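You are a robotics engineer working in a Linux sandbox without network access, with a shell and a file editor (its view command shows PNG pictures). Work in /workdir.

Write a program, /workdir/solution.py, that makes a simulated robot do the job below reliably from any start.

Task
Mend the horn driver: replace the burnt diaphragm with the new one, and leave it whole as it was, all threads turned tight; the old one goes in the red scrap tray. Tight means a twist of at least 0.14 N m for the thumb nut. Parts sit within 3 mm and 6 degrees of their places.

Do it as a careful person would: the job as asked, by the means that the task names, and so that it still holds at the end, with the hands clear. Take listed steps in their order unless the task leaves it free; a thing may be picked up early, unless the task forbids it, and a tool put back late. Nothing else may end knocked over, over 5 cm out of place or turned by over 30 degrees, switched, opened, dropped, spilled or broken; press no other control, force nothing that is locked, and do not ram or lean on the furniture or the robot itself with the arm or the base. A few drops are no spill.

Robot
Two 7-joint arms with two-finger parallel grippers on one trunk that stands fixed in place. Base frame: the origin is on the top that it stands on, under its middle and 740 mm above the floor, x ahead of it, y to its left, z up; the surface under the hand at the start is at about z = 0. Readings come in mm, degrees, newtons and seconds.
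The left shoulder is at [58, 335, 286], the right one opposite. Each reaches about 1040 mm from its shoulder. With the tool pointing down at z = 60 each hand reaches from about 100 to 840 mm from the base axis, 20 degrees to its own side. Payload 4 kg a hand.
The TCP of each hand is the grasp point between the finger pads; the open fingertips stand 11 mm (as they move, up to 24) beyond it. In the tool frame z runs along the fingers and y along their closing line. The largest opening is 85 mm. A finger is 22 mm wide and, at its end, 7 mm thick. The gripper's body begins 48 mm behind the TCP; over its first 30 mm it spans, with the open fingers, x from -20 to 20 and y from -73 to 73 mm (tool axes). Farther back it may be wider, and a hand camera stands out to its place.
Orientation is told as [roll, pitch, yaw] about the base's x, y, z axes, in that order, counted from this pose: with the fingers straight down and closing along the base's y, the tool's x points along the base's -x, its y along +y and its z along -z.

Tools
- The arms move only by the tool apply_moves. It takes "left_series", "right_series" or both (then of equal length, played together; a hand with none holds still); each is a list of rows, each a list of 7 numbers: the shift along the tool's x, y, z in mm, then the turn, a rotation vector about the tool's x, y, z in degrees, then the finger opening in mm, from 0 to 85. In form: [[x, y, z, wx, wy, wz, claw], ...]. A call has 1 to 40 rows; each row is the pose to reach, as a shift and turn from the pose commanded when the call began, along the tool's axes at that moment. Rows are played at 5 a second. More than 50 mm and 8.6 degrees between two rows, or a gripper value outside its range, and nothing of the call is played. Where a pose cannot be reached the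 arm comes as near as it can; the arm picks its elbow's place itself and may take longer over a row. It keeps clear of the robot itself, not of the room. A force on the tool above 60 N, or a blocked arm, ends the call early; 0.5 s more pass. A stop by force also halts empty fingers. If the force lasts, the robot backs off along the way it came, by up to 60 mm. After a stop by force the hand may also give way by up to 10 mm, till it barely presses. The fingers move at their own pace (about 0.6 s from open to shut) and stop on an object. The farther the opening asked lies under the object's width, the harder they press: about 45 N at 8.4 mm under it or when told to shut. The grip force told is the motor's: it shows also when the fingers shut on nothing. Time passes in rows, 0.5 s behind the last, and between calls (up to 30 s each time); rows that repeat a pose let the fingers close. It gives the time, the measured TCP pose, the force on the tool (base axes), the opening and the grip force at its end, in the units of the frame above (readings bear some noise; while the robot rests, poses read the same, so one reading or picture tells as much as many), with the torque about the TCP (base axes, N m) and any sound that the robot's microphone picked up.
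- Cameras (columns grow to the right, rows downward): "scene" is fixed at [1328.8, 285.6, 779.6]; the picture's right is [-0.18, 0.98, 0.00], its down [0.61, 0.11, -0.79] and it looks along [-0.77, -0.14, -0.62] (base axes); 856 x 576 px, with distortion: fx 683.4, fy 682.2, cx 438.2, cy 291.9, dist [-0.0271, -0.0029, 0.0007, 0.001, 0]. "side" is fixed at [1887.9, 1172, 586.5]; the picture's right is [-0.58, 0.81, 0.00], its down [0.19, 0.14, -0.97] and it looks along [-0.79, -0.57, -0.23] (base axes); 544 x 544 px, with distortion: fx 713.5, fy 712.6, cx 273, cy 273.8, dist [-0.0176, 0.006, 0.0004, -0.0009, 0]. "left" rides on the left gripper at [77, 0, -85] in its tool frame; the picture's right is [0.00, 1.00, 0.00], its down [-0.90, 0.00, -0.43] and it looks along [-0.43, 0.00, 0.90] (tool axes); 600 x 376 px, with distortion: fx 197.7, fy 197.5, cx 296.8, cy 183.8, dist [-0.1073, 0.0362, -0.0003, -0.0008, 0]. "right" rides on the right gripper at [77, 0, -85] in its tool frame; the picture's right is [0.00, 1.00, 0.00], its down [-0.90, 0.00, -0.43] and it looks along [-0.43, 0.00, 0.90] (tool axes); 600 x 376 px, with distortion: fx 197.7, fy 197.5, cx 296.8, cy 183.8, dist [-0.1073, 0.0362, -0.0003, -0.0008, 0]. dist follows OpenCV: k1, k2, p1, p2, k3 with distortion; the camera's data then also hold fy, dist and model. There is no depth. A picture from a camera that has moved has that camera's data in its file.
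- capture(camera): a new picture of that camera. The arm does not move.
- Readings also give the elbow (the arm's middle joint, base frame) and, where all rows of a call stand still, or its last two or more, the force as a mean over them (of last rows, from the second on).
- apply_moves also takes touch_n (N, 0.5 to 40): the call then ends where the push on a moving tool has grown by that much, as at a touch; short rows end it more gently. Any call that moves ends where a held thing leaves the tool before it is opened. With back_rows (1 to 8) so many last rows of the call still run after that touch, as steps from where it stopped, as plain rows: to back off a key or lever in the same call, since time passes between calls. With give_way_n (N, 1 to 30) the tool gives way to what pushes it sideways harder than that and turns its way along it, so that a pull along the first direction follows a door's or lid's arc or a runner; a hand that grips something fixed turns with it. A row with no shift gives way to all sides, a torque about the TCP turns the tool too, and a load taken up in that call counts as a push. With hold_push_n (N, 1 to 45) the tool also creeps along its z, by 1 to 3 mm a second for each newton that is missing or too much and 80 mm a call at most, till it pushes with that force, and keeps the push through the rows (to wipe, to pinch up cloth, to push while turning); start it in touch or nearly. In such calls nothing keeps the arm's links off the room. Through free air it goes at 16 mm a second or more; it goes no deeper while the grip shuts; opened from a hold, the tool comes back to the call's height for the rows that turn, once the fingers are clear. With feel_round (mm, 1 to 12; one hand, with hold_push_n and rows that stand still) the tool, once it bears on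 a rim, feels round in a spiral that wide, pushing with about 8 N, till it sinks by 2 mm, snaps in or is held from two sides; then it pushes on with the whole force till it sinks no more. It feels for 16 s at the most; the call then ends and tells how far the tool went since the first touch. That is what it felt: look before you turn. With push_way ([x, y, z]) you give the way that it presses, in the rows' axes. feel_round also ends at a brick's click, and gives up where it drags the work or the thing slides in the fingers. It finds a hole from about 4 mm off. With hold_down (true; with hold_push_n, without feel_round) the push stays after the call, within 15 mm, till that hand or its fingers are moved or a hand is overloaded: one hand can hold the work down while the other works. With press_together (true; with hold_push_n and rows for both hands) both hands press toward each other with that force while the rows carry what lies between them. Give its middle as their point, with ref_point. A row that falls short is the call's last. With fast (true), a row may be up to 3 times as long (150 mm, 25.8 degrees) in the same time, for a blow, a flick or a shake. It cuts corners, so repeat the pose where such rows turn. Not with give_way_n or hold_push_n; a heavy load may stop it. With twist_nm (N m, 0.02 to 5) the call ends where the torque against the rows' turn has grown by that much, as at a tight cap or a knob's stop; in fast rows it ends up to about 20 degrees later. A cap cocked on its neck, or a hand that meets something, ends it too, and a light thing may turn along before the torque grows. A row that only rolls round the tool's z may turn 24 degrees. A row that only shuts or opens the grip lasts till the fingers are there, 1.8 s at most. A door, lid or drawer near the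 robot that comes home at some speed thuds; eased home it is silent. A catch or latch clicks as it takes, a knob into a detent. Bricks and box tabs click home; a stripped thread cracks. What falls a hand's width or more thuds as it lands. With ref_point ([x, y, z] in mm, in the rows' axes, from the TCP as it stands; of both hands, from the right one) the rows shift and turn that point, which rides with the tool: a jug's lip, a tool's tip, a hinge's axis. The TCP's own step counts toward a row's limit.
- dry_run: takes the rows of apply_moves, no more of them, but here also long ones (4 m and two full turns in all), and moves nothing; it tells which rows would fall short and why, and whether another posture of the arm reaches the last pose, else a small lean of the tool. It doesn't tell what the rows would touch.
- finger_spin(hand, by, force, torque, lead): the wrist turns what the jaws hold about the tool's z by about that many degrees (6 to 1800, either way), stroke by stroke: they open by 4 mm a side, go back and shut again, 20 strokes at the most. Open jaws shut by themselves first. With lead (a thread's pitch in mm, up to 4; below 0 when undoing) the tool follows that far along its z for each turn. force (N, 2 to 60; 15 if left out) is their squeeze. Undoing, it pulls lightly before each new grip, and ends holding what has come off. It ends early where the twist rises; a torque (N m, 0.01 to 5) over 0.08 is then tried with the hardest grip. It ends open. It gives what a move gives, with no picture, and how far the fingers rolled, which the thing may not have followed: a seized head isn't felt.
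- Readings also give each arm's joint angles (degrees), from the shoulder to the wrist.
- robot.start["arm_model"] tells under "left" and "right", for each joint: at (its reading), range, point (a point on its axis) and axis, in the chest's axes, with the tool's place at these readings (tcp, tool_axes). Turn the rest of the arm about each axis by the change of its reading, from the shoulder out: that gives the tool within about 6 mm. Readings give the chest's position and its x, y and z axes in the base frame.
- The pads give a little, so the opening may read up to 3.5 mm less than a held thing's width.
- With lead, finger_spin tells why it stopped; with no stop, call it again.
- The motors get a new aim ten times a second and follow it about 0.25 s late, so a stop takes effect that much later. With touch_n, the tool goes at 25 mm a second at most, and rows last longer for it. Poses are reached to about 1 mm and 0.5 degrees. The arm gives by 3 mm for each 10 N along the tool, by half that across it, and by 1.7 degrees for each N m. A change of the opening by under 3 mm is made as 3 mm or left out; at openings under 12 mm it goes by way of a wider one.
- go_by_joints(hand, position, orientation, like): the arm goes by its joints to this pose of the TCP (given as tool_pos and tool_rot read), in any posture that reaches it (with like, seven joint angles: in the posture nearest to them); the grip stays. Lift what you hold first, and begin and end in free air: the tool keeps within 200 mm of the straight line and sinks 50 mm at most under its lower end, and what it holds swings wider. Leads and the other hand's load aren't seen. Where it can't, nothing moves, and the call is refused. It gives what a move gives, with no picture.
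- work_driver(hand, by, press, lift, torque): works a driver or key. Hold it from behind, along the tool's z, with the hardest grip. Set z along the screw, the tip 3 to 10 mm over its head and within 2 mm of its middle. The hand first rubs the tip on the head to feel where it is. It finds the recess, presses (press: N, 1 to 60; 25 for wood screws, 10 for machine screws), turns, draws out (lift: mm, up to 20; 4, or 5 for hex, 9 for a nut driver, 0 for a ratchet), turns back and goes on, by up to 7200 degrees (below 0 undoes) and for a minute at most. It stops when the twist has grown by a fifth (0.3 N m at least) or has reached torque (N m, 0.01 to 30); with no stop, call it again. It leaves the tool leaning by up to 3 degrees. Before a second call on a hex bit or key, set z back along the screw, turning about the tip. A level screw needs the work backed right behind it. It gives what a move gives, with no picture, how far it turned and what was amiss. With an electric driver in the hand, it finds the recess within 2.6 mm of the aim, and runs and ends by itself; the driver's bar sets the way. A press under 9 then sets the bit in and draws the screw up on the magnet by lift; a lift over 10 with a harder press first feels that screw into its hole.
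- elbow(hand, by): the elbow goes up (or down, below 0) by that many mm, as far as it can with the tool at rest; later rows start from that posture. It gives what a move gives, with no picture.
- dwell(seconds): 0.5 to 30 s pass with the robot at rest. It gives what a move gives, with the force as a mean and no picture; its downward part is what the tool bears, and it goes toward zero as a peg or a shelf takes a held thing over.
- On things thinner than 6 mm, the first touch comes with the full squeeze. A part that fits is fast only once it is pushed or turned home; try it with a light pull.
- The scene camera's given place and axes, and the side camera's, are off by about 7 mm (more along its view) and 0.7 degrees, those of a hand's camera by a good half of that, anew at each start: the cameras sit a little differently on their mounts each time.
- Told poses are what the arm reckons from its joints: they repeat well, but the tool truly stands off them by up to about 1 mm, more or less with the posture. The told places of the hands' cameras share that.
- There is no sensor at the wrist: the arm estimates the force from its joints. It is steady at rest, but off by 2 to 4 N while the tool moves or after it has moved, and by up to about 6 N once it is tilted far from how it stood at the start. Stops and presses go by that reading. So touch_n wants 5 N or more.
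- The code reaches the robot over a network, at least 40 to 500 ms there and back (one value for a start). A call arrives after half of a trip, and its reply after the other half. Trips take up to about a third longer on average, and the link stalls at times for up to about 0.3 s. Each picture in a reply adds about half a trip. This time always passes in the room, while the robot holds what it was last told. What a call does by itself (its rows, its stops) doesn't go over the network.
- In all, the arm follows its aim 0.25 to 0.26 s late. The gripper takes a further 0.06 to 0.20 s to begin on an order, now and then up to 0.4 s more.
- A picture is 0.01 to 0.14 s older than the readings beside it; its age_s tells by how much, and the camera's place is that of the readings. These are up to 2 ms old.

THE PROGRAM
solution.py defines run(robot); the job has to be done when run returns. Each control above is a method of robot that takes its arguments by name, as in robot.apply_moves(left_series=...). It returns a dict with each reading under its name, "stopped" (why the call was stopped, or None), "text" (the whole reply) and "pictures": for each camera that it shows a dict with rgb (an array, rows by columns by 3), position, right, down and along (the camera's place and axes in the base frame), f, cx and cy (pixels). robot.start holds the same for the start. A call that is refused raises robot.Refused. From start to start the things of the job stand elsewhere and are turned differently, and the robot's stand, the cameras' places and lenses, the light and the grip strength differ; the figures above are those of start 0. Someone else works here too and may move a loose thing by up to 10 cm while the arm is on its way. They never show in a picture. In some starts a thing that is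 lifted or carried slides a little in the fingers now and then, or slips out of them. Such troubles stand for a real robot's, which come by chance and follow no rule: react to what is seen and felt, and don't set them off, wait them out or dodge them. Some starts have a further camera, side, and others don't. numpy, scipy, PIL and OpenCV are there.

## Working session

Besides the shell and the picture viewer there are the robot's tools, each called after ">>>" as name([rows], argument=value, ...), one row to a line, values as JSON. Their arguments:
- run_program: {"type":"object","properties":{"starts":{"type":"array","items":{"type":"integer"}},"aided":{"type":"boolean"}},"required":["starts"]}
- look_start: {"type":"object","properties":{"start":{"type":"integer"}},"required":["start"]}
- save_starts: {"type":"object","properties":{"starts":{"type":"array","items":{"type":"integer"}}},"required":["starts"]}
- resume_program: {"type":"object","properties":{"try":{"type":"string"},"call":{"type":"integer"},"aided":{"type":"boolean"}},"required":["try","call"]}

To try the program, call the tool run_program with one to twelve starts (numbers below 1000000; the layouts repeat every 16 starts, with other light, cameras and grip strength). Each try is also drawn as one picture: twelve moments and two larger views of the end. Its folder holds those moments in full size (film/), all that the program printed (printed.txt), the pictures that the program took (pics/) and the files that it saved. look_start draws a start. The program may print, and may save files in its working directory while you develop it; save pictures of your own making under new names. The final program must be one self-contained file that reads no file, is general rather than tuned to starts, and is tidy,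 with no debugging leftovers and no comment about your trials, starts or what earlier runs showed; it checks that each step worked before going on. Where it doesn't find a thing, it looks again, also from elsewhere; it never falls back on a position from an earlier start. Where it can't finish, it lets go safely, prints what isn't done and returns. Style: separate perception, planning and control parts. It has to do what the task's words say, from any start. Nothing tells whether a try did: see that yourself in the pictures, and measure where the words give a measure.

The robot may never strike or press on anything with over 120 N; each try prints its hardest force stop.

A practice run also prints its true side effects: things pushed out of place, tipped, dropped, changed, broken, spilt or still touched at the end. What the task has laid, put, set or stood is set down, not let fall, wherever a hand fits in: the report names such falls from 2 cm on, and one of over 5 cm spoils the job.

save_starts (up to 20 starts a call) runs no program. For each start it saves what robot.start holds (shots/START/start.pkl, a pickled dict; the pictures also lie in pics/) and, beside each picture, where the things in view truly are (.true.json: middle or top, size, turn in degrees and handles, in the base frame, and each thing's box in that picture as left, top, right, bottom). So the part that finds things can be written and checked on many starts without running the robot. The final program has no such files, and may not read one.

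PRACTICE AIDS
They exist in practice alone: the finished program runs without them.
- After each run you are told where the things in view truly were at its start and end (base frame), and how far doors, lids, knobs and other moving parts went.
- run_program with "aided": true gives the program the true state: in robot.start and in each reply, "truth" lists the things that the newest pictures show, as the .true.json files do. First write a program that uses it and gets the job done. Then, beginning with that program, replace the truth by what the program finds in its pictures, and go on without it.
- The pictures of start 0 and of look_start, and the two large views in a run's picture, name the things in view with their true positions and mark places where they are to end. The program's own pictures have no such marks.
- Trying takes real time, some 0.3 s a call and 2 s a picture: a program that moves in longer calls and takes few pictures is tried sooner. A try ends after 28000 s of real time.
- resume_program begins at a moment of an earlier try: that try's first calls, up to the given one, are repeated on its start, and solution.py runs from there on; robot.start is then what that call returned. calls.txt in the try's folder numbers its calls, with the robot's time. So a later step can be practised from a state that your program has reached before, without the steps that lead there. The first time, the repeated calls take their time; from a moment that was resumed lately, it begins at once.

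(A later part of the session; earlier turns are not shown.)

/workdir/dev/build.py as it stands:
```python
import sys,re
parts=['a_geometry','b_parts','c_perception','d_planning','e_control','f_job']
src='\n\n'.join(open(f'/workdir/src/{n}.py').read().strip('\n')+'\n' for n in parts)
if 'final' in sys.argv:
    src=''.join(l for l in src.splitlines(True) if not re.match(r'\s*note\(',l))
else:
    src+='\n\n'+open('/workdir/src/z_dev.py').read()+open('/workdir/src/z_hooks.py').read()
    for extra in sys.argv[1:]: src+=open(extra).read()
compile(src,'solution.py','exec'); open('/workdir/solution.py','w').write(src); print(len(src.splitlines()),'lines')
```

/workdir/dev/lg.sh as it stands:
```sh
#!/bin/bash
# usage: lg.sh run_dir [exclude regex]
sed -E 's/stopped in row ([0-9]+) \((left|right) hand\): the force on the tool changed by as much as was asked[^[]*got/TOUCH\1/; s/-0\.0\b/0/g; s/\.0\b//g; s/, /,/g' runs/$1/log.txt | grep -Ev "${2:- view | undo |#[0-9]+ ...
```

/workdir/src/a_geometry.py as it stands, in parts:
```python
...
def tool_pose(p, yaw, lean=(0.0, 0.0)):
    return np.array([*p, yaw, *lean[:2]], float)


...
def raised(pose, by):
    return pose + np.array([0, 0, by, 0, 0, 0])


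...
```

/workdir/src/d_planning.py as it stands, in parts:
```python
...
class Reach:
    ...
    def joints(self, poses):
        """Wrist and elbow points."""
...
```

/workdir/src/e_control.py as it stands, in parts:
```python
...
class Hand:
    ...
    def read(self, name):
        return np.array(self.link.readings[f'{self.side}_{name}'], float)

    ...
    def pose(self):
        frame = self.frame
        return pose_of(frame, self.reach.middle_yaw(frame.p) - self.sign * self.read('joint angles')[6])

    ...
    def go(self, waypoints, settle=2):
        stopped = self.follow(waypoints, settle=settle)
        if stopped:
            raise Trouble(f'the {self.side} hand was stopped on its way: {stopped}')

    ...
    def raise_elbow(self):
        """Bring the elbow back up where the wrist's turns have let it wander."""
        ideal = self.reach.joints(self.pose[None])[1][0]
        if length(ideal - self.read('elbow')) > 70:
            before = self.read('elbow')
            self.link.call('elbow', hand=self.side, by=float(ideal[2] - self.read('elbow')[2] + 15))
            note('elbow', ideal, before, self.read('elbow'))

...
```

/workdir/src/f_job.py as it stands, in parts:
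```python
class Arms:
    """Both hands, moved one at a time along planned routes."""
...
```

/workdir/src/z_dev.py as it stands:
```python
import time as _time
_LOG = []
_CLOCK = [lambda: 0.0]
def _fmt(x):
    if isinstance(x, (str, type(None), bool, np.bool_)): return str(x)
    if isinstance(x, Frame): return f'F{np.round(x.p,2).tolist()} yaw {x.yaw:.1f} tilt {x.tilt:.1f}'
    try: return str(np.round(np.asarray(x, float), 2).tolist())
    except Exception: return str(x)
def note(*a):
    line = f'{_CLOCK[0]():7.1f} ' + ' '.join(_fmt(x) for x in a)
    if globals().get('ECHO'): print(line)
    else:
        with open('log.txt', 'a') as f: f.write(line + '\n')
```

View /workdir/runs/014_start1/film.png

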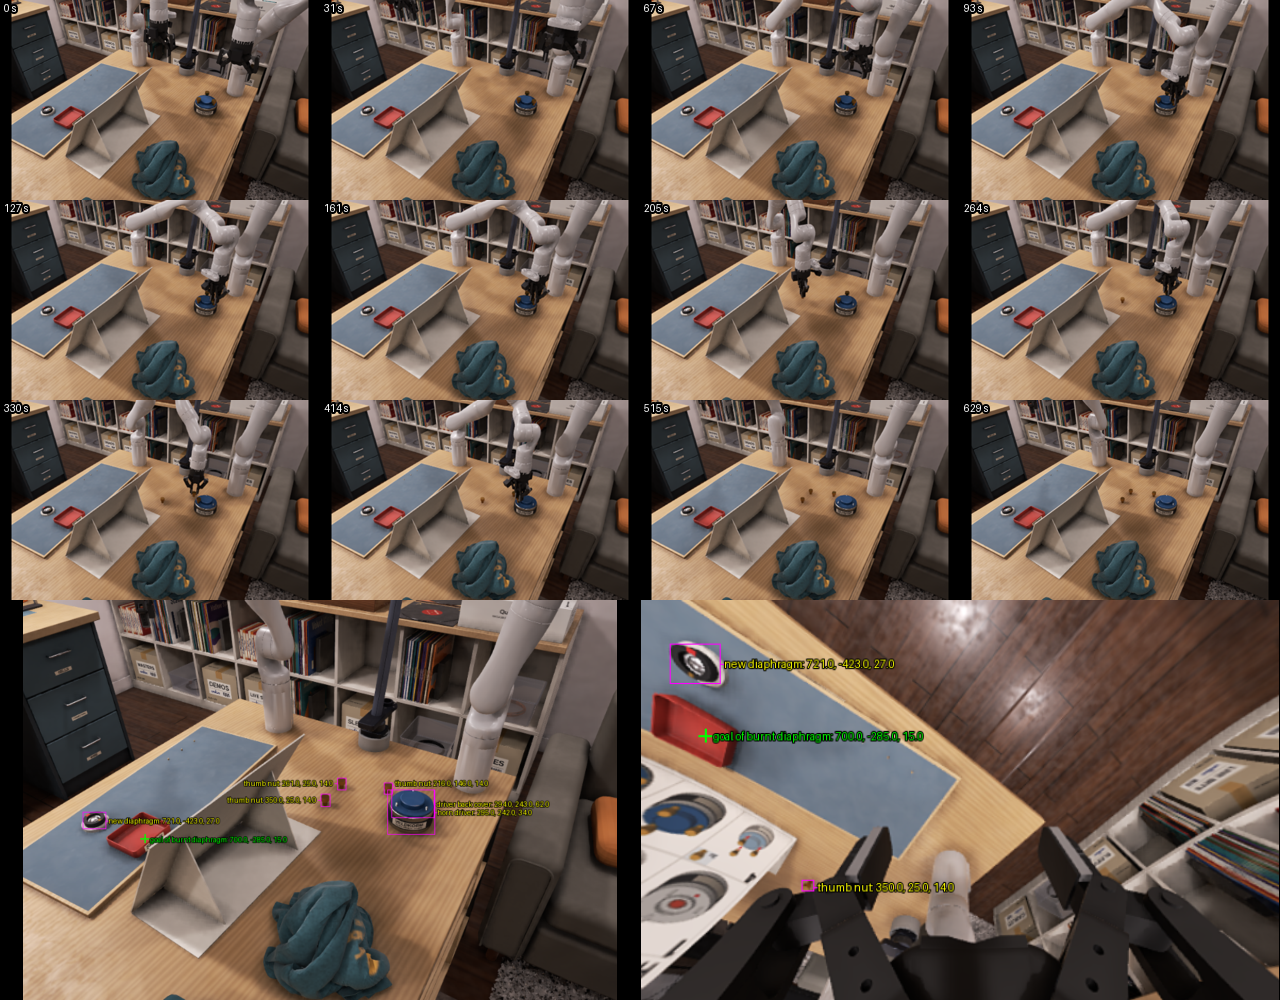

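```bash
cd /workdir && ls runs/014_start1; sed -n '205,240p' runs/014_start1/calls.txt | cut -c1-250; for s in 2 7 8; do echo == $s; bash dev/lg.sh 014_start$s 'undo|sink|turner|view|TOUCH| touch | bare |tighten|elbow|pull|state' 200 | grep -B7 -A14 TROUBLE; done
```

```text
calls.txt
film
film.png
log.txt
pics
printed.txt
solution.py
state0.pkl
state1.pkl
state2.pkl
state3.pkl
state4.pkl
views.pkl
205 546.0 s capture
206 552.5 s apply_moves
207 552.6 s capture
208 559.0 s apply_moves
209 559.1 s capture
210 562.6 s apply_moves
211 562.6 s capture
212 565.4 s apply_moves
213 565.5 s capture
214 571.3 s apply_moves
215 571.4 s capture
216 575.1 s apply_moves
217 575.2 s capture
218 577.8 s apply_moves
219 584.1 s apply_moves
220 584.2 s capture
221 588.3 s apply_moves
222 588.4 s capture
223 594.9 s apply_moves
224 595.0 s capture
225 601.5 s apply_moves
226 601.5 s capture
227 605.0 s apply_moves
228 605.1 s capture
229 607.8 s apply_moves
230 607.9 s capture
231 613.7 s apply_moves
232 613.8 s capture
233 617.5 s apply_moves
234 617.5 s capture
235 620.0 s apply_moves
236 623.9 s apply_moves
237 624.7 s apply_moves
238 628.7 s apply_moves
== 2
  513 calibrate [1.4,1.01,1.81,0.05,-0.34,-0.17,0.07,0.13,0.09,0.24] [0.96,0.96,0.96,0.92,0.98]
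  515.7 spot burnt diaphragm [228.05,146.82,-1] 0.67
  517.6 disc diaphragm 0 [229.5,146.43,0.64] -61.34 0.95 0.92 0.94
  517.6 shine 44.6 49.83
  517.6 move burnt diaphragm [('right',np.float64(1081),True)] [229.7,146.26,26.5,-45.44,0,0]
  523.5 grasp burnt diaphragm 49.5 38.1
  529.2    #209 apply_moves stopped in row 14 (right hand): the held thing left the tool; the commanded pose is now the measured one heard: thud | stopped in row 14 (right hand): the held thing left t
  529.2 TROUBLE the burnt diaphragm slipped out of the fingers
  535.9 search burnt diaphragm [0.51,0.54,0] [[460,-55],[465,-60],[-100,-800]]
  540.2 search burnt diaphragm [0.5,0.54,0] [[460,-55],[465,-60],[-100,-800]]
  540.2 move burnt diaphragm [('right',np.float64(102.1),True)] [465,-60,41.5,-14.94,0,0]
  543 spot burnt diaphragm [461.5,-55.5,14] 0.54
  544.8 disc diaphragm 15 [460.7,-58.68,12.6] -56.73 0.47 0.92 0.92
  544.8 shine 49.34 48.78
  544.8 move burnt diaphragm [('right',np.float64(102.8),True)] [460.64,-58.7,39.1,-11.9,0,0]
  551.1 grasp burnt diaphragm 49.9 38.4
  556 held diaphragm [0.19,0.03,26.1] [0,-0.22,0.06] [0,-0.2,0.23] 0.89
  556 measure scrap tray [677.42,-114.76,15] -62.35 0.78 0.99 1
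  562.2 down burnt diaphragm 1.44 [-1.3,-0.4,-1.1]
  568.9 measure scrap tray [677.03,-114.21,15] -62.22 0.62 0.98 1
  568.9 measure diaphragm [678.51,-114.83,15] -92.02 0.86 1 0.91
  568.9 STEP fit the new diaphragm
--
  636.8 STEP fit the cover
  636.8 move cover [('right',-inf,True),('left',np.float64(101.4),True)] [394.86,549.7,28,-270,0,0]
  639.8 spot cover [394.26,551.1,0] 0.93
  641.7 disc cover 0 [394.6,550.52,0.03] -0.4 0.14 0.8 0.99
  641.7 move cover [('right',-inf,True),('left',np.float64(102.5),True)] [394.61,550.52,28,-270.39,0,0]
  648.2 grasp cover 60.8 37.8
  649.9    #274 apply_moves stopped in row 5 (left hand): the held thing left the tool; the commanded pose is now the measured one stopped in row 5 (left hand): the held thing left the tool; the comma
  649.9 TROUBLE the cover slipped out of the fingers
  657 search cover [0.92,0,0] [[395,550],[-100,-800],[365,365]]
  661.3 search cover [0.91,0,0] [[395,550],[-100,-800],[375,375]]
  661.3 move cover [('right',-inf,True),('left',np.float64(101.6),True)] [395,550,28,-90.39,0,0]
  664.2 spot cover [392.4,551.4,0] 0.94
  666 disc cover 0 [392.8,550.17,0.21] -0.57 0.58 0.81 1
  666 move cover [('right',-inf,True),('left',np.float64(102.5),True)] [392.82,550.21,28,-90.57,0,0]
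  671.8 grasp cover 60.8 31.1
  677.1 held cover [0.06,-0.07,28.1] [-0.39,0.23,0.04] [0,0.34,-0.14] 0.97
  677.1 measure horn driver [334.57,396.62,0] 173.4 0.98 0.83 0.81
  687.7 fit cover [0.25,-0.11,16.46] [-1.1,0.9,0.3]
  704.7 felt cover [1.45,-2.81,15.16] [0.4,1.5,6.8]
  710.4 held cover [-0.33,0.15,28.14] [0.79,0.11,-0.1] [0,0.28,0.75] 0.8
  717.4 down cover 0.06 [-1.6,0.8,0.5]
  720 move cover [('right',-inf,True),('left',np.float64(1080.5),True)] [395.21,550.33,28,-90,0,0]
--
  754.5 spot thumb nut 1 [274.82,549.63,0] 0.94
  756.4 nut [275.24,549.88,0] 0 [275.07,549.08,20.22] 0 0.9 1 2.89
  756.4 nut [274.55,545.07,28] 180 [275.07,549.08,20.22] 0 0.76 0.41 1.92
  756.4 nut [279.04,567.58,10.8] 90 [275.07,549.08,20.22] 0 0.69 0.4 1.77
  756.4 move thumb nut 1 [('left',np.float64(95),True)] [275.24,549.88,41.17,-90,0,0]
  762.4 grasp thumb nut 1 21.4 31
  764.3    #333 apply_moves stopped in row 5 (left hand): the held thing left the tool; the commanded pose is now the measured one stopped in row 5 (left hand): the held thing left the tool; the comma
  764.3 TROUBLE the thumb nut 1 slipped out of the fingers
  769.5 search thumb nut 1 [0.87,0,0] [[275,550],[-100,-800],[325,375]]
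  773.8 search thumb nut 1 [0.83,0,0] [[275,550],[-100,-800],[280,400]]
  773.8 move thumb nut 1 [('left',np.float64(94),True)] [275,550,41.17,-45,0,0]
  776.1 spot thumb nut 1 [274.96,550.96,0] 0.94
  778 nut [274.85,550.59,0] 0 [275.7,549.67,19.05] 0 0.87 1 2.85
  778 nut [277.63,547,28] 180 [275.7,549.67,19.05] 0 0.77 0.42 1.97
  778 nut [263.19,560.8,10.8] 90 [275.7,549.67,19.05] 0 0.7 0.27 1.66
  778 move thumb nut 1 [('left',np.float64(94.8),True)] [274.85,550.59,41.17,-45,0,0]
  784 grasp thumb nut 1 21.8 31.4
  788.9 held thumb nut [0.24,-0.07,40.8] [-0.37,0.2,-0.31] [0,0.01,0] 1
  788.9 measure horn driver [334.46,396.6,0] 53.48 0.95 0.96 0.98
  795.3 fit thumb nut 1 [-0.43,-0.15,0.26] [-0.2,0.8,0.9]
  800.9 started [300.7,420.8,102.1,-249.1,-0.15,-0.16] [-1,-2.8,6.5] [0.17,-0.12,0.03]
  820.6    #359 apply_moves stopped in row 7 (left hand): the torque grew by the amount asked; the commanded pose is now the measured one stopped in row 7 (left hand): the torque grew by the amount as
== 7
  475.1 grasp burnt diaphragm 50 43.5
  481.1 held diaphragm [-0.6,-0.02,26.2] [-0.24,-0.25,-0.51] [0,-0.55,0.04] 0.97
  487 down burnt diaphragm 0.31 [0.7,-1.4,0.6]
  489.8 move burnt diaphragm [('right',np.float64(1067.7),True)] [260.47,174.34,26.5,-105,0,0]
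  500.8 measure diaphragm [259.75,174.86,-3.25] -179.88 0.74 0.91 0.95
  502.9 measure diaphragm [259.69,175.9,-1.91] 179.9 0.78 0.94 0.95
  507 measure diaphragm [260.29,175.08,-1.22] 179.62 0.64 0.29 0.93
  507 TROUBLE the burnt diaphragm is not where it was
  509.9 move burnt diaphragm [('right',np.float64(102.3),True)] [259.69,175.9,26.5,-105.1,0,0]
  513.8 measure diaphragm [259.93,174.92,-3.03] 179.76 0.74 0.79 0.95
  515.9 measure diaphragm [259.66,175.79,-1.58] 179.81 0.78 0.94 0.95
  520 measure diaphragm [260.3,175.15,-1.31] 179.76 0.63 0.32 0.92
  524.2 measure diaphragm [261.08,176.16,-0.86] -179.99 0.71 0.98 0.94
  526.1 measure diaphragm [261.47,175.83,-2.07] 179.94 0.75 0.78 0.93
  526.1 calibrate [1.78,0.68,-0.85,0.41,-0.47,-0.03,-0.12,0.25,0,0.17] [0.94,0.95,0.91,0.94,0.94]
  530.1 spot burnt diaphragm [260.87,180.32,-1] 0.67
  531.9 disc diaphragm 0 [260.4,175.32,-0.26] -179.87 1.58 0.43 0.94
  531.9 shine 50 51.89
  531.9 move burnt diaphragm [('right',np.float64(102.4),True)] [260.39,175.61,26.5,-104.95,0,0]
  538 grasp burnt diaphragm 49.6 43.2
  545 held diaphragm [0.27,0.03,26.6] [-0.12,-0.08,-0.2] [0,-0.47,0.15] 0.94
  545 measure scrap tray [653.31,-52.15,15] -77.04 0.79 0.99 1
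== 8
  466.1 STEP put the burnt diaphragm in the tray
  466.1 move burnt diaphragm [('right',np.float64(83.4),True)] [437.47,282.08,78.5,-223.34,0,0]
  476.2 measure horn driver [444.34,275.97,3.01] 107.99 0.89 0.64 0.78
  478 measure horn driver [442.68,275.27,3.36] 107.34 0.87 0.71 0.81
  482.1 measure horn driver [443.14,287.84,2.79] 106.55 0.88 0.83 0.87
  486.1 measure horn driver [430.63,286.78,2.9] 107.2 0.88 0.63 0.87
  487.9 measure horn driver [430.5,286.46,3.24] -72.8 0.85 0 0.69
  487.9 TROUBLE the horn driver is not where it was
  491 move burnt diaphragm [('right',np.float64(93.3),True)] [437.47,282.08,78.5,-43.34,0,0]
  492.6 measure horn driver [430.94,287.37,2.41] 106.86 0.89 0.45 0.84
  494.5 measure horn driver [431.03,286.43,2.93] 107.62 0.87 0.62 0.82
  498.5 measure horn driver [443.2,287.56,2.68] 106.56 0.88 0.81 0.91
  502.5 measure horn driver [442.7,275.04,2.93] 107.42 0.88 0.76 0.78
  504.1 measure horn driver [442.49,275.24,3.19] 107.53 0.87 0.76 0.85
  504.1 calibrate [-6.44,-2.67,3.22,-0.29,-0.56,-0.15,-0.48,-0.56,0.05,0.39] [0.86,0.83,0.91,0.74,0.87]
  509.7 measure horn driver [437.56,281.8,0] 107.27 0.88 0.8 0.82
  509.7 move burnt diaphragm [('right',np.float64(93.4),True)] [437.56,281.8,78.5,-42.73,0,0]
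  518.1 grasp burnt diaphragm 49.7 39.9
  527.4 held diaphragm [0.92,-0.02,26.8] [-0.44,0.03,-1.98] [0,-0.36,-0.12] 0.94
  527.4 measure scrap tray [738.4,-197.82,15] 72.68 0.78 0.95 1
  535 down burnt diaphragm 2.88 [-0.3,-0.5,0.6]
  541.8 measure scrap tray [739.06,-197.83,15] 72.83 0.61 0.94 1
```

```bash
cd /workdir && cat > /tmp/x.py <<'E'
def run(robot):
    arms = Arms(robot); right, left = arms.hands
    print([ (np.round(r).tolist()) for r in robot.start['arm_model']['right']['range']])
    left.go([raised(left.pose, 100)]); left.go([left.reach.parked]); right.go([right.reach.parked]); right.raise_elbow()
    seq = [(270,187,200,-112),(354,230,232,-12),(244,276,230,-212),(330,-60,380,-10),(540,-80,380,-90),(580,-330,380,-90),(620,-330,380,-270),(350,-420,380,-180)]
    def show(tag):
        ideal = right.reach.joints(right.pose[None])[1][0]
        print(tag, right.pose.round().tolist(), 'j', right.read('joint angles').round().tolist(), 'elbow', right.read('elbow').round().tolist(), 'ideal', ideal.round().tolist())
    for rep in range(2):
        for k, p in enumerate([tool_pose(s[:3], s[3]) for s in seq] + [right.reach.parked]):
            try:
                via = [tool_pose((400,-60,380), -150)] if k == 0 else []
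                right.go(via + [p]); show('ok')
            except Trouble as t:
                show(str(t)); print('   ', [l for l in right.link.readings['text'].splitlines() if not l.startswith(('left','right_','chest'))])
E
python3 dev/build.py /tmp/x.py; bash dev/lg.sh 014_start2 'undo|sink|turner|TOUCH|bare' 260 | sed -n '/^  671.8/,/^  745/p'
```

```text
2115 lines
  671.8 grasp cover 60.8 31.1
  677.1    #290 view 57 left [399,328,150,-46] horn driv [334,396,34] 174; new diaph [333,396,59] 174; driver ba [398,328,131] 164; thumb nut [423,311,14] -68; thumb nut [259,490,14] -69; thumb nut [274,549,14] -71; burnt dia [678,-115,23] -92; red scrap [677,
  677.1 held cover [0.06,-0.07,28.1] [-0.39,0.23,0.04] [0,0.34,-0.14] 0.97
  677.1 measure horn driver [334.57,396.62,0] 173.4 0.98 0.83 0.81
  687.7 fit cover [0.25,-0.11,16.46] [-1.1,0.9,0.3]
  704.7 felt cover [1.45,-2.81,15.16] [0.4,1.5,6.8]
  710.4    #301 view 58 left [401,453,135,-87] horn driv [334,396,34] 174; new diaph [333,396,59] 174; driver ba [400,454,116] 109; thumb nut [423,311,14] -68; thumb nut [259,490,14] -69; thumb nut [274,549,14] -71; burnt dia [678,-115,23] -92; red scrap [677,
  710.4 held cover [-0.33,0.15,28.14] [0.79,0.11,-0.1] [0,0.28,0.75] 0.8
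  717.4 down cover 0.06 [-1.6,0.8,0.5]
  720 move cover [('right',-inf,True),('left',np.float64(1080.5),True)] [395.21,550.33,28,-90,0,0]
  721.7    #308 view 59 left [395,501,94,-90] horn driv [334,396,34] 174; new diaph [333,396,59] 174; driver ba [394,551,10] 106; thumb nut [423,311,14] -68; thumb nut [259,490,14] -69; thumb nut [274,549,14] -71; burnt dia [678,-115,23] -92; red scrap [677,-1
  721.7 spot cover [394.61,551.73,0] 0.95
  723.6    #310 view 60 left [395,552,67,-90] horn driv [334,396,34] 174; new diaph [333,396,59] 174; driver ba [394,551,10] 106; thumb nut [423,311,14] -68; thumb nut [259,490,14] -69; thumb nut [274,549,14] -71; burnt dia [678,-115,23] -92; red scrap [677,-1
  723.6 disc cover 0 [395.01,550.59,0.12] -13.91 0.33 0.8 1
  723.6 move cover [('right',-inf,True),('left',np.float64(1080),True)] [395.04,550.6,28,-103.93,0,0]
  729.8 grasp cover 60.8 38.5
  735.5    #316 view 61 left [400,328,150,-47] horn driv [334,396,34] 174; new diaph [333,396,59] 174; driver ba [399,328,131] 164; thumb nut [423,311,14] -68; thumb nut [259,490,14] -69; thumb nut [274,549,14] -71; burnt dia [678,-115,23] -92; red scrap [677,
  735.5 held cover [-0.11,0,28.5] [-0.15,0.25,-0.04] [0,0.44,-0.35] 0.98
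  735.5 measure horn driver [334.39,396.71,0] 173.22 0.97 0.75 0.8
  747.1 fit cover [-0.36,0.01,0.04] [-1.4,-0.6,-0.6]
  751.4    #325 view 62 left [370,369,120,-37] horn driv [334,396,34] 174; new diaph [333,396,59] 174; driver ba [333,397,62] 173; thumb nut [423,311,14] -68; thumb nut [259,490,14] -69; thumb nut [274,549,14] -71; burnt dia [678,-115,23] -92; red scrap [677,-
  751.4 measure horn driver [333.88,396.9,0] 53.22 0.93 0.93 0.9
  751.4 STEP screw on thumb nut 1
  751.4    state 8 call 325
  751.4 move thumb nut 1 [('left',np.float64(93.9),True)] [274.86,549.67,41.17,-90,0,0]
  754.5    #327 view 63 left [275,500,103,-90] horn driv [334,396,34] 174; new diaph [333,396,59] 174; driver ba [333,397,62] 173; thumb nut [423,311,14] -68; thumb nut [259,490,14] -69; thumb nut [274,549,14] -71; burnt dia [678,-115,23] -92; red scrap [677,-
  754.5 spot thumb nut 1 [274.82,549.63,0] 0.94
  756.4    #329 view 64 left [275,550,75,-90] horn driv [334,396,34] 174; new diaph [333,396,59] 174; driver ba [333,397,62] 173; thumb nut [423,311,14] -68; thumb nut [259,490,14] -69; thumb nut [274,549,14] -71; burnt dia [678,-115,23] -92; red scrap [677,-1
  756.4 nut [275.24,549.88,0] 0 [275.07,549.08,20.22] 0 0.9 1 2.89
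  756.4 nut [274.55,545.07,28] 180 [275.07,549.08,20.22] 0 0.76 0.41 1.92
  756.4 nut [279.04,567.58,10.8] 90 [275.07,549.08,20.22] 0 0.69 0.4 1.77
  756.4 move thumb nut 1 [('left',np.float64(95),True)] [275.24,549.88,41.17,-90,0,0]
  762.4 grasp thumb nut 1 21.4 31
  764.3    #333 apply_moves stopped in row 5 (left hand): the held thing left the tool; the commanded pose is now the measured one stopped in row 5 (left hand): the held thing left the tool; the commanded pose is now the measured one
  764.3 TROUBLE the thumb nut 1 slipped out of the fingers
  769.5    #337 view 65 left [233,507,200,-135] horn driv [334,396,34] 174; new diaph [333,396,59] 174; driver ba [333,397,62] 173; thumb nut [423,311,14] -68; thumb nut [259,490,14] -69; thumb nut [274,550,14] -73; burnt dia [678,-115,23] -92; red scrap [677,
  769.5 search thumb nut 1 [0.87,0,0] [[275,550],[-100,-800],[325,375]]
  773.8    #339 view 66 left [324,516,229,-34] horn driv [334,396,34] 174; new diaph [333,396,59] 174; driver ba [333,397,62] 173; thumb nut [423,311,14] -68; thumb nut [259,490,14] -69; thumb nut [274,550,14] -73; burnt dia [678,-115,23] -92; red scrap [677,-
  773.8 search thumb nut 1 [0.83,0,0] [[275,550],[-100,-800],[280,400]]
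  773.8 move thumb nut 1 [('left',np.float64(94),True)] [275,550,41.17,-45,0,0]
  776.1    #341 view 67 left [310,514,104,-45] horn driv [334,396,34] 174; new diaph [333,396,59] 174; driver ba [333,397,62] 173; thumb nut [423,311,14] -68; thumb nut [259,490,14] -69; thumb nut [274,550,14] -73; burnt dia [678,-115,23] -92; red scrap [677,-
  776.1 spot thumb nut 1 [274.96,550.96,0] 0.94
  778    #343 view 68 left [275,551,76,-45] horn driv [334,396,34] 174; new diaph [333,396,59] 174; driver ba [333,397,62] 173; thumb nut [423,311,14] -68; thumb nut [259,490,14] -69; thumb nut [274,550,14] -73; burnt dia [678,-115,23] -92; red scrap [677,-115
  778 nut [274.85,550.59,0] 0 [275.7,549.67,19.05] 0 0.87 1 2.85
  778 nut [277.63,547,28] 180 [275.7,549.67,19.05] 0 0.77 0.42 1.97
  778 nut [263.19,560.8,10.8] 90 [275.7,549.67,19.05] 0 0.7 0.27 1.66
  778 move thumb nut 1 [('left',np.float64(94.8),True)] [274.85,550.59,41.17,-45,0,0]
  784 grasp thumb nut 1 21.8 31.4
  788.9    #349 view 69 left [356,358,138,-59] horn driv [334,396,34] 174; new diaph [333,396,59] 174; driver ba [333,397,62] 173; thumb nut [423,311,14] -68; thumb nut [259,490,14] -69; thumb nut [355,358,111] -87; burnt dia [678,-115,23] -92; red scrap [677,
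  788.9 held thumb nut [0.24,-0.07,40.8] [-0.37,0.2,-0.31] [0,0.01,0] 1
  788.9 measure horn driver [334.46,396.6,0] 53.48 0.95 0.96 0.98
  795.3 fit thumb nut 1 [-0.43,-0.15,0.26] [-0.2,0.8,0.9]
  800.9 started [300.7,420.8,102.1,-249.1,-0.15,-0.16] [-1,-2.8,6.5] [0.17,-0.12,0.03]
  811.4 tighten 1801.6 190.9 False 0 [300.6,421,102.7,-249.6]
  820.6    #359 apply_moves stopped in row 7 (left hand): the torque grew by the amount asked; the commanded pose is now the measured one stopped in row 7 (left hand): the torque grew by the amount asked; the commanded pose is now the measured one
  820.6 tighten 1657.3 144.3 True 0 [300.5,421.2,101.7,-203.1]
  834.1 tighten 1467.2 190.1 False 0 [300.4,421.6,101.2,-248.9]
  841.7 tighten 1276.6 190.6 False 0 [300.5,421.2,100.9,-249.7]
  849.6 tighten 1086 190.6 False 0 [300.4,421.6,101.5,-249.3]
  859.6 tighten 895.4 190.6 False 0 [300,422.2,100.4,-249.2]
  868 tighten 704.9 190.5 False 0 [300.1,421.7,100.4,-249.3]
  875.5 tighten 514.4 190.5 False 0 [299.7,422.5,98.9,-249.2]
  884.2 tighten 324.2 190.2 False 0 [300,423.1,99.2,-249.2]
  891.4 tighten 133.7 190.5 False 0 [299.1,423.3,98.7,-249.3]
  912.5    #377 finger_spin the twist at the wrist rose to the torque asked for fingers rolled: 134 | strokes: 3 | stopped: the twist at the wrist rose to the torque asked for
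  912.5 tighten 48 85.7 True 1 [299.9,422.9,97.8,-144.3]
  927.3    #379 finger_spin the twist at the wrist rose to the torque asked for fingers rolled: 21 | strokes: 2 | stopped: the twist at the wrist rose to the torque asked for
  927.3 tighten 20.5 27.5 True 1 [299.4,422.8,97.7,-86.8]
  940.2    #381 finger_spin the twist at the wrist rose to the torque asked for fingers rolled: 1 | strokes: 2 | stopped: the twist at the wrist rose to the torque asked for
  940.2 tighten 19 1.5 True 2 [299.3,422.5,98,-60.4]
  942.9 STEP screw on thumb nut 2
  942.9    state 9 call 383
  942.9 move thumb nut 2 [('left',np.float64(94.1),True)] [424.01,310.45,41.17,-60,0,0]
  945.5    #385 view 70 left [484,287,102,-60] horn driv [332,397,34] 173; new diaph [332,397,59] 173; driver ba [331,398,62] 173; thumb nut [423,311,14] -68; thumb nut [259,490,14] -69; thumb nut [298,422,71] -128; burnt dia [678,-115,23] -92; red scrap [677,
  945.5 spot thumb nut 2 [424.97,311.41,0] 0.97
  947.3    #387 view 71 left [424,312,77,-60] horn driv [332,397,34] 173; new diaph [332,397,59] 173; driver ba [331,398,62] 173; thumb nut [423,311,14] -68; thumb nut [259,490,14] -69; thumb nut [298,422,71] -128; burnt dia [678,-115,23] -92; red scrap [677,-
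  947.3 nut [424.18,310.81,0] 0 [423.85,310.35,21.09] 0 0.91 0.99 2.91
  947.3 nut [423.28,306,28] 180 [423.85,310.35,21.09] 0 0.63 0.45 1.7
  947.3 nut [414.31,323.71,10.8] 90 [423.85,310.35,21.09] 0 0.66 0.27 1.59
  947.3 move thumb nut 2 [('left',np.float64(93.7),True)] [424.18,310.81,41.17,-60,0,0]
  953.1 grasp thumb nut 2 21.4 31.1
  957.4    #393 view 72 left [347,352,138,-75] horn driv [332,397,34] 173; new diaph [332,397,59] 173; driver ba [331,398,62] 173; thumb nut [346,353,110] -83; thumb nut [259,490,14] -69; thumb nut [298,422,71] -128; burnt dia [678,-115,23] -92; red scrap [677
  957.4 held thumb nut [0.29,-0.04,41.4] [0.03,0.15,-0.28] [0,0.02,0] 1
  957.4 measure horn driver [332.77,397.49,0] 53.86 0.9 0.99 0.85
  963.4 fit thumb nut 2 [0.15,0.1,0.43] [-1.3,1,0.4]
  969 started [328.4,355.4,103,-264.6,0.13,-0.29] [-2.9,0.4,7.4] [0.05,-0.12,-0.04]
  979.8 tighten 1802.2 190.3 False 0 [328.3,356,101.9,-264.8]
  988 tighten 1611.6 190.6 False 0 [328.3,355.6,103.5,-265.1]
  995.5 tighten 1421.2 190.4 False 0 [328.1,355,100.5,-265]
 1005.2 tighten 1230.5 190.7 False 0 [328,355.4,101,-265]
 1012.1 tighten 1040 190.5 False 0 [327.5,355.6,100.6,-265.1]
 1020.3 tighten 849.6 190.4 False 0 [327.2,355.4,100.5,-264.9]
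 1028.8 tighten 659.3 190.3 False 0 [327.4,355.7,100.4,-264.8]
 1036.9 tighten 469 190.3 False 0 [327.4,355.6,99.1,-264.9]
 1045.2 tighten 278.2 190.8 False 0 [327.5,355.1,99.4,-265.2]
 1059.7 tighten 87.3 190.9 False 0 [327.4,355.6,98.2,-265.1]
 1080.4    #421 finger_spin the twist at the wrist rose to the torque asked for fingers rolled: 105 | strokes: 3 | stopped: the twist at the wrist rose to the torque asked for
 1080.4 tighten 36 51.3 True 1 [327.2,355.8,97.8,-125.6]
 1093.9    #423 finger_spin the twist at the wrist rose to the torque asked for fingers rolled: 2 | strokes: 2 | stopped: the twist at the wrist rose to the torque asked for
 1093.9 tighten 33.4 2.6 True 2 [327.1,355.1,98.4,-77.3]
 1099.8 elbow [150.75,338.25,696.67] [197,156.1,643.8] [152,319,696]
 1099.8 STEP screw on thumb nut 3
 1099.8    state 10 call 426
 1099.8 move thumb nut 3 [('left',np.float64(94.6),True)] [260,490.26,41.17,-75,0,0]
 1101.8    #428 view 73 left [273,442,128,-75] horn driv [332,397,34] 173; new diaph [331,397,59] 173; driver ba [331,397,62] 172; thumb nut [326,355,71] -117; thumb nut [259,490,14] -69; thumb nut [298,423,71] -129; burnt dia [678,-115,23] -92; red scrap [677
 1101.8 spot thumb nut 3 [259.96,490.22,0] 0.94
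 1103.6    #430 view 74 left [259,490,76,-75] horn driv [332,397,34] 173; new diaph [331,397,59] 173; driver ba [331,397,62] 172; thumb nut [326,355,71] -117; thumb nut [259,490,14] -69; thumb nut [298,423,71] -129; burnt dia [678,-115,23] -92; red scrap [677,
 1103.6 nut [259.82,490.39,0] 0 [259.86,489.68,21.02] 0 0.91 0.91 2.83
 1103.6 nut [260.3,485.71,28] 180 [259.86,489.68,21.02] 0 0.73 0.37 1.83
 1103.6 nut [254.7,502.23,10.8] 90 [259.86,489.68,21.02] 0 0.67 0.39 1.74
 1103.6 move thumb nut 3 [('left',np.float64(94.7),True)] [259.82,490.39,41.17,-75,0,0]
 1109.3 grasp thumb nut 3 21.4 32.5
 1114.7    #436 view 75 left [352,358,139,-65] horn driv [332,397,34] 173; new diaph [331,397,59] 173; driver ba [331,397,62] 172; thumb nut [326,355,71] -117; thumb nut [351,357,111] -58; thumb nut [298,423,71] -129; burnt dia [678,-115,23] -92; red scrap [67
 1114.7 held thumb nut [-0.29,0.11,41.4] [-0.21,0.15,-0.43] [0,0.06,0] 1
 1114.7 measure horn driver [332.16,397.18,0] 53.29 0.87 0.97 0.88
 1120.9 fit thumb nut 3 [0.81,-0.02,0.48] [0.4,-1.4,-1]
 1126.5 started [371.5,413.1,102.8,-254.9,-0.21,-0.37] [-0.5,-3.2,6.5] [-0.01,0.03,-0.02]
 1136.2 tighten 1801.7 190.8 False 0 [371.7,412.3,102.5,-255.7]
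 1144.2 tighten 1610.9 190.8 False 0 [371.6,413.2,101.8,-255]
 1151.9 tighten 1420.7 190.2 False 0 [371.9,412.9,101.8,-254.8]
 1158.8 tighten 1229.9 190.8 False 0 [371.4,413.4,101.3,-255.2]
 1165.8 tighten 1039.1 190.8 False 0 [371.4,412.9,100.7,-255.3]
 1172.6 tighten 848.6 190.5 False 0 [371.4,413.5,100.1,-255]
 1179.5 tighten 658.4 190.2 False 0 [371.4,413.2,99.7,-254.9]
 1188.2 tighten 467.8 190.6 False 0 [371.3,413.4,99.2,-255]
 1195.2 tighten 277.5 190.3 False 0 [371.4,414,99.1,-255]
 1209 tighten 87.4 190.1 False 0 [371.5,413.8,98.8,-254.7]
 1227.7    #464 finger_spin the twist at the wrist rose to the torque asked for fingers rolled: 73 | strokes: 3 | stopped: the twist at the wrist rose to the torque asked for
 1227.7 tighten -11.7 99.1 True 1 [370.9,414.2,97.8,-164]
 1242.2    #466 finger_spin the twist at the wrist rose to the torque asked for fingers rolled: 2 | strokes: 2 | stopped: the twist at the wrist rose to the torque asked for
 1242.2 tighten -24.2 12.5 True 2 [370.5,414.3,97.7,-77.2]
 1248.1 elbow [185.06,363.15,686.27] [303.8,134,568.1] [198.9,319,683.2]
 1248.1 STEP check the driver
 1248.1    state 11 call 469
 1249.9    #471 view 76 left [342,353,145,-77] horn driv [332,398,34] 173; new diaph [331,397,59] 173; driver ba [331,398,61] 173; thumb nut [327,356,71] -117; thumb nut [370,414,71] -92; thumb nut [298,423,71] -128; burnt dia [678,-115,23] -92; red scrap [677
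 1249.9 measure horn driver [332.76,397.57,0] 53.19 0.83 1 0.8
 1249.9 shows nut 0
 1249.9 shows nut 0.08
 1249.9 shows nut 0
 1249.9 STEP check the tray
 1249.9    state 12 call 471
 1258    #474 view 77 right [611,-137,135,-161] horn driv [332,398,34] 173; new diaph [331,397,59] 173; driver ba [331,398,61] 173; thumb nut [327,356,71] -117; thumb nut [370,414,71] -92; thumb nut [298,423,71] -128; burnt dia [678,-115,23] -92; red scrap [67
 1258 measure scrap tray [676.98,-114.15,15] -62.25 0.61 0.98 1
 1258 measure diaphragm [678.58,-114.82,15] -91.82 0.76 1 0.95
```

>>> run_program(starts=[1], aided=true)

```text
start 1: the program ran to its end; ended at 97 s after 22 calls; force stops 0; side effects: none; picture: runs/015_start1/film.png
truly, at the start (base frame, mm): horn driver middle [294.0, 242.0, 34.0], turned 108.0 degrees; new diaphragm middle [721.0, -423.0, 27.0], turned 4.0 degrees; driver back cover middle [294.0, 242.0, 62.0], turned 108.0 degrees; thumb nut middle [254.0, 230.0, 71.0], turned 108.0 degrees; thumb nut middle [325.0, 214.0, 71.0], turned 108.0 degrees; thumb nut middle [303.0, 284.0, 71.0], turned 108.0 degrees; red scrap tray top [700.0, -285.0, 15.0], turned -179.0 degrees; horn driver leaflet middle [656.0, -33.0, 133.0], turned -2.0 degrees; teal tour t-shirt middle [734.0, 249.0, 41.0], its own corners (two of the hem, then the upper outer ends) [[690.0, 113.0, 2.0], [716.0, 249.0, 1.0], [811.0, 163.0, 3.0], [655.0, 179.0, 1.0]], the middle of its top edge [743.0, 388.0, 9.0], 13% lying open
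truly, at the end (base frame, mm): horn driver middle [294.0, 242.0, 34.0], turned 108.0 degrees; new diaphragm middle [721.0, -423.0, 27.0], turned 4.0 degrees; driver back cover middle [294.0, 242.0, 62.0], turned 108.0 degrees; thumb nut middle [254.0, 230.0, 71.0], turned 108.0 degrees; thumb nut middle [325.0, 214.0, 71.0], turned 108.0 degrees; thumb nut middle [303.0, 284.0, 71.0], turned 108.0 degrees; red scrap tray top [700.0, -285.0, 15.0], turned -179.0 degrees
 [-5.0, 41.0, -102.0, 82.0, 41.0, 104.0, 82.0] elbow [328.0, -365.0, 608.0] ideal [108.0, -283.0, 701.0]
ok [540.0, -80.0, 380.0, -90.0, 0.0, 0.0] j [5.0, 45.0, -70.0, 46.0, 45.0, 108.0, 40.0] elbow [355.0, -312.0, 586.0] ideal [265.0, -223.0, 637.0]
ok [580.0, -330.0, 380.0, -90.0, 0.0, 0.0] j [-27.0, 45.0, -77.0, 52.0, 47.0, 108.0, 63.0] elbow [318.0, -471.0, 587.0] ideal [268.0, -330.0, 651.0]
ok [619.0, -330.0, 381.0, -270.0, 0.0, 0.0] j [-13.0, 41.0, -39.0, 40.0, 25.0, 105.0, -102.0] elbow [324.0, -398.0, 607.0] ideal [312.0, -330.0, 622.0]
ok [350.0, -419.0, 379.0, -180.0, -0.0, -0.0] j [-96.0, 16.0, -98.0, 93.0, 16.0, 89.0, -2.0] elbow [36.0, -439.0, 692.0] ideal [49.0, -327.0, 706.0]
ok [260.0, -677.0, 381.0, -240.0, -0.0, 0.0] j [-106.0, 25.0, -72.0, 78.0, 24.0, 93.0, -24.0] elbow [4.0, -494.0, 670.0] ideal [102.0, -403.0, 698.0]
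ok [270.0, 188.0, 204.0, -112.0, 0.0, -0.0] j [-98.0, -41.0, -149.0, 70.0, -21.0, 74.0, 17.0] elbow [84.0, -52.0, 601.0] ideal [158.0, -89.0, 616.0]
ok [354.0, 230.0, 232.0, -12.0, -0.0, -0.0] j [-110.0, -51.0, -150.0, 44.0, -22.0, 89.0, 118.0] elbow [157.0, -15.0, 548.0] ideal [208.0, -48.0, 560.0]
ok [244.0, 276.0, 231.0, -212.0, 0.0, 0.0] j [-91.0, -58.0, -118.0, 43.0, -49.0, 97.0, -83.0] elbow [53.0, 28.0, 507.0] ideal [153.0, -25.0, 560.0]
ok [330.0, -60.0, 380.0, -10.0, -0.0, -0.0] j [-110.0, -11.0, -144.0, 82.0, -7.0, 89.0, 135.0] elbow [74.0, -242.0, 698.0] ideal [108.0, -282.0, 701.0]
ok [540.0, -80.0, 379.0, -90.0, -0.0, 0.0] j [-136.0, -39.0, -130.0, 46.0, -29.0, 105.0, 81.0] elbow [241.0, -134.0, 612.0] ideal [266.0, -222.0, 636.0]
ok [580.0, -330.0, 380.0, -90.0, 0.0, 0.0] j [-161.0, -35.0, -130.0, 52.0, -27.0, 102.0, 109.0] elbow [287.0, -234.0, 627.0] ideal [268.0, -330.0, 651.0]
ok [621.0, -330.0, 380.0, -270.0, -0.0, 0.0] j [-162.0, -48.0, -103.0, 39.0, -53.0, 115.0, -66.0] elbow [356.0, -218.0, 563.0] ideal [314.0, -330.0, 621.0]
ok [349.0, -420.0, 379.0, -180.0, 0.0, 0.0] j [-123.0, -1.0, -102.0, 93.0, -1.0, 87.0, 21.0] elbow [55.0, -314.0, 707.0] ideal [51.0, -327.0, 706.0]
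the right hand fell short of [ 260. -677.  380.] [283.0, -616.0, 381.0, -226.0, -0.0, -0.0] j [-175.0, -29.0, -83.0, 85.0, -30.0, 97.0, 43.0] elbow [268.0, -302.0, 651.0] ideal [88.0, -366.0, 704.0]
    ['t: 97.2', 'right hand out of reach, approached as far as the arm can: row 7 (row 7: joint 1 at its end (1 is at the shoulder); short by 30.0 mm and 7.0 degrees)', "right joints allow a turn about the tool's z of: [220.0, -140.0]"]
```

```bash
cd /workdir && head -1 runs/015_start1/printed.txt; grep -h -E " (fit|felt) (cover|new)" runs/01[124]_*/log.txt | grep -v STEP | awk '{print $2,$3,$4,$5,$6,$7}' | cut -c1-50 | paste - - - ; grep -h -E " (fit|felt) thumb" runs/01[124]_*/log.txt | grep -v STEP | awk '{print $2,$6,$7,$8}' | paste - - - - - -; grep -h "tighten.*True 2" runs/014*/log.txt | awk '{printf "%s ", $3}'
```

```text
[[-175.0, 175.0], [-126.0, 126.0], [-175.0, 175.0], [2.0, 145.0], [-175.0, 175.0], [-117.0, 117.0], [-175.0, 175.0]]
fit new diaphragm [0.37, -0.24, 0.34]	fit cover [0.48, 0.04, -0.14] [2.2,	fit new diaphragm [0.01, -0.84, 4.57]
felt new diaphragm [0.81, 0.96, 0.07]	fit cover [0.24, 0.24, 0.05] [0.0,	fit new diaphragm [0.23, 0.74, 0.51]
fit cover [0.02, 0.36, -0.68] [-0.4,	fit new diaphragm [0.15, 0.24, 0.48]	fit cover [-0.22, -0.7, -0.39] [-1.8,
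fit new diaphragm [0.2, -0.55, 0.39]	fit cover [-0.26, 0.53, 0.28] [-0.9,	fit new diaphragm [0.63, 0.01, 0.86]
fit cover [0.45, 0.61, 0.02] [0.7,	fit new diaphragm [-0.16, -0.45, 0.99]	fit cover [0.25, -0.11, 16.46] [-1.1,
felt cover [1.45, -2.81, 15.16] [0.4,	fit cover [-0.36, 0.01, 0.04] [-1.4,	fit new diaphragm [-0.16, -0.32, 1.79]
fit cover [0.82, 0.61, 1.0] [-1.6,	fit new diaphragm [-0.18, 0.29, 0.36]	fit cover [0.33, 0.12, 0.15] [0.0,
fit new diaphragm [0.04, 0.43, 1.3]	fit cover [0.09, -0.31, 0.11] [0.6,	fit new diaphragm [0.42, -0.17, 0.71]
fit cover [-0.02, -0.88, 0.28] [1.0,	fit new diaphragm [0.03, -0.39, 2.27]	felt new diaphragm [1.53, -0.89, 1.47]
fit cover [-0.17, 0.27, 0.19] [-0.1,	fit new diaphragm [-0.03, -0.39, 0.48]	fit cover [0.12, 0.42, 0.02] [0.0,
fit [0.59, -0.32, -0.49]	fit [-0.14, -0.05, -0.63]	fit [0.69, -0.09, -0.23]	fit [0.43, -0.07, -0.31]	fit [0.32, 0.05, -0.32]	fit [0.08, -0.17, -0.34]
fit [0.1, 0.19, -0.28]	fit [-0.11, 0.2, -0.56]	fit [-0.52, 0.46, -0.53]	fit [-0.03, 0.15, -0.36]	fit [0.17, -0.47, -0.29]	fit [0.07, 0.87, 4.65]
felt [-0.03, -0.83, -0.45]	fit [-0.03, -0.39, -0.52]	fit [0.78, -0.28, -0.53]	fit [0.42, -0.37, -0.29]	fit [0.19, -0.12, -0.49]	fit [-0.43, -0.15, 0.26]
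fit [0.15, 0.1, 0.43]	fit [0.81, -0.02, 0.48]	fit [0.12, 0.47, 0.2]	fit [0.53, -0.28, 0.28]	fit [0.26, 0.33, 0.33]	fit [-0.44, 0.24, 0.4]
fit [-0.33, 0.06, 0.12]	fit [-0.53, -0.18, -0.13]	fit [-0.43, -0.4, 5.37]	felt [0.17, 2.1, 0.17]	fit [0.27, 0.28, -0.04]	fit [0.33, 0.5, 0.13]
fit [-0.34, -0.03, 0.18]	fit [-1.03, -0.1, -0.06]	fit [-0.18, -0.5, 0.13]	fit [-0.34, -0.27, 0.08]	fit [0.07, -0.32, 0.09]	fit [-0.1, -0.11, 0.16]
fit [-0.28, -0.36, -0.17]	fit [-0.09, -0.46, 0.12]	fit [0.04, -0.11, 0.07]			
19.0 33.4 -24.2 33.4 26.1 -182.0 25.7 -26.0 8.8 22.6 48.29 31.2 34.79 25.6 -1.7 24.5 20.2 30.39 -32.0 39.6 -228.5 
```

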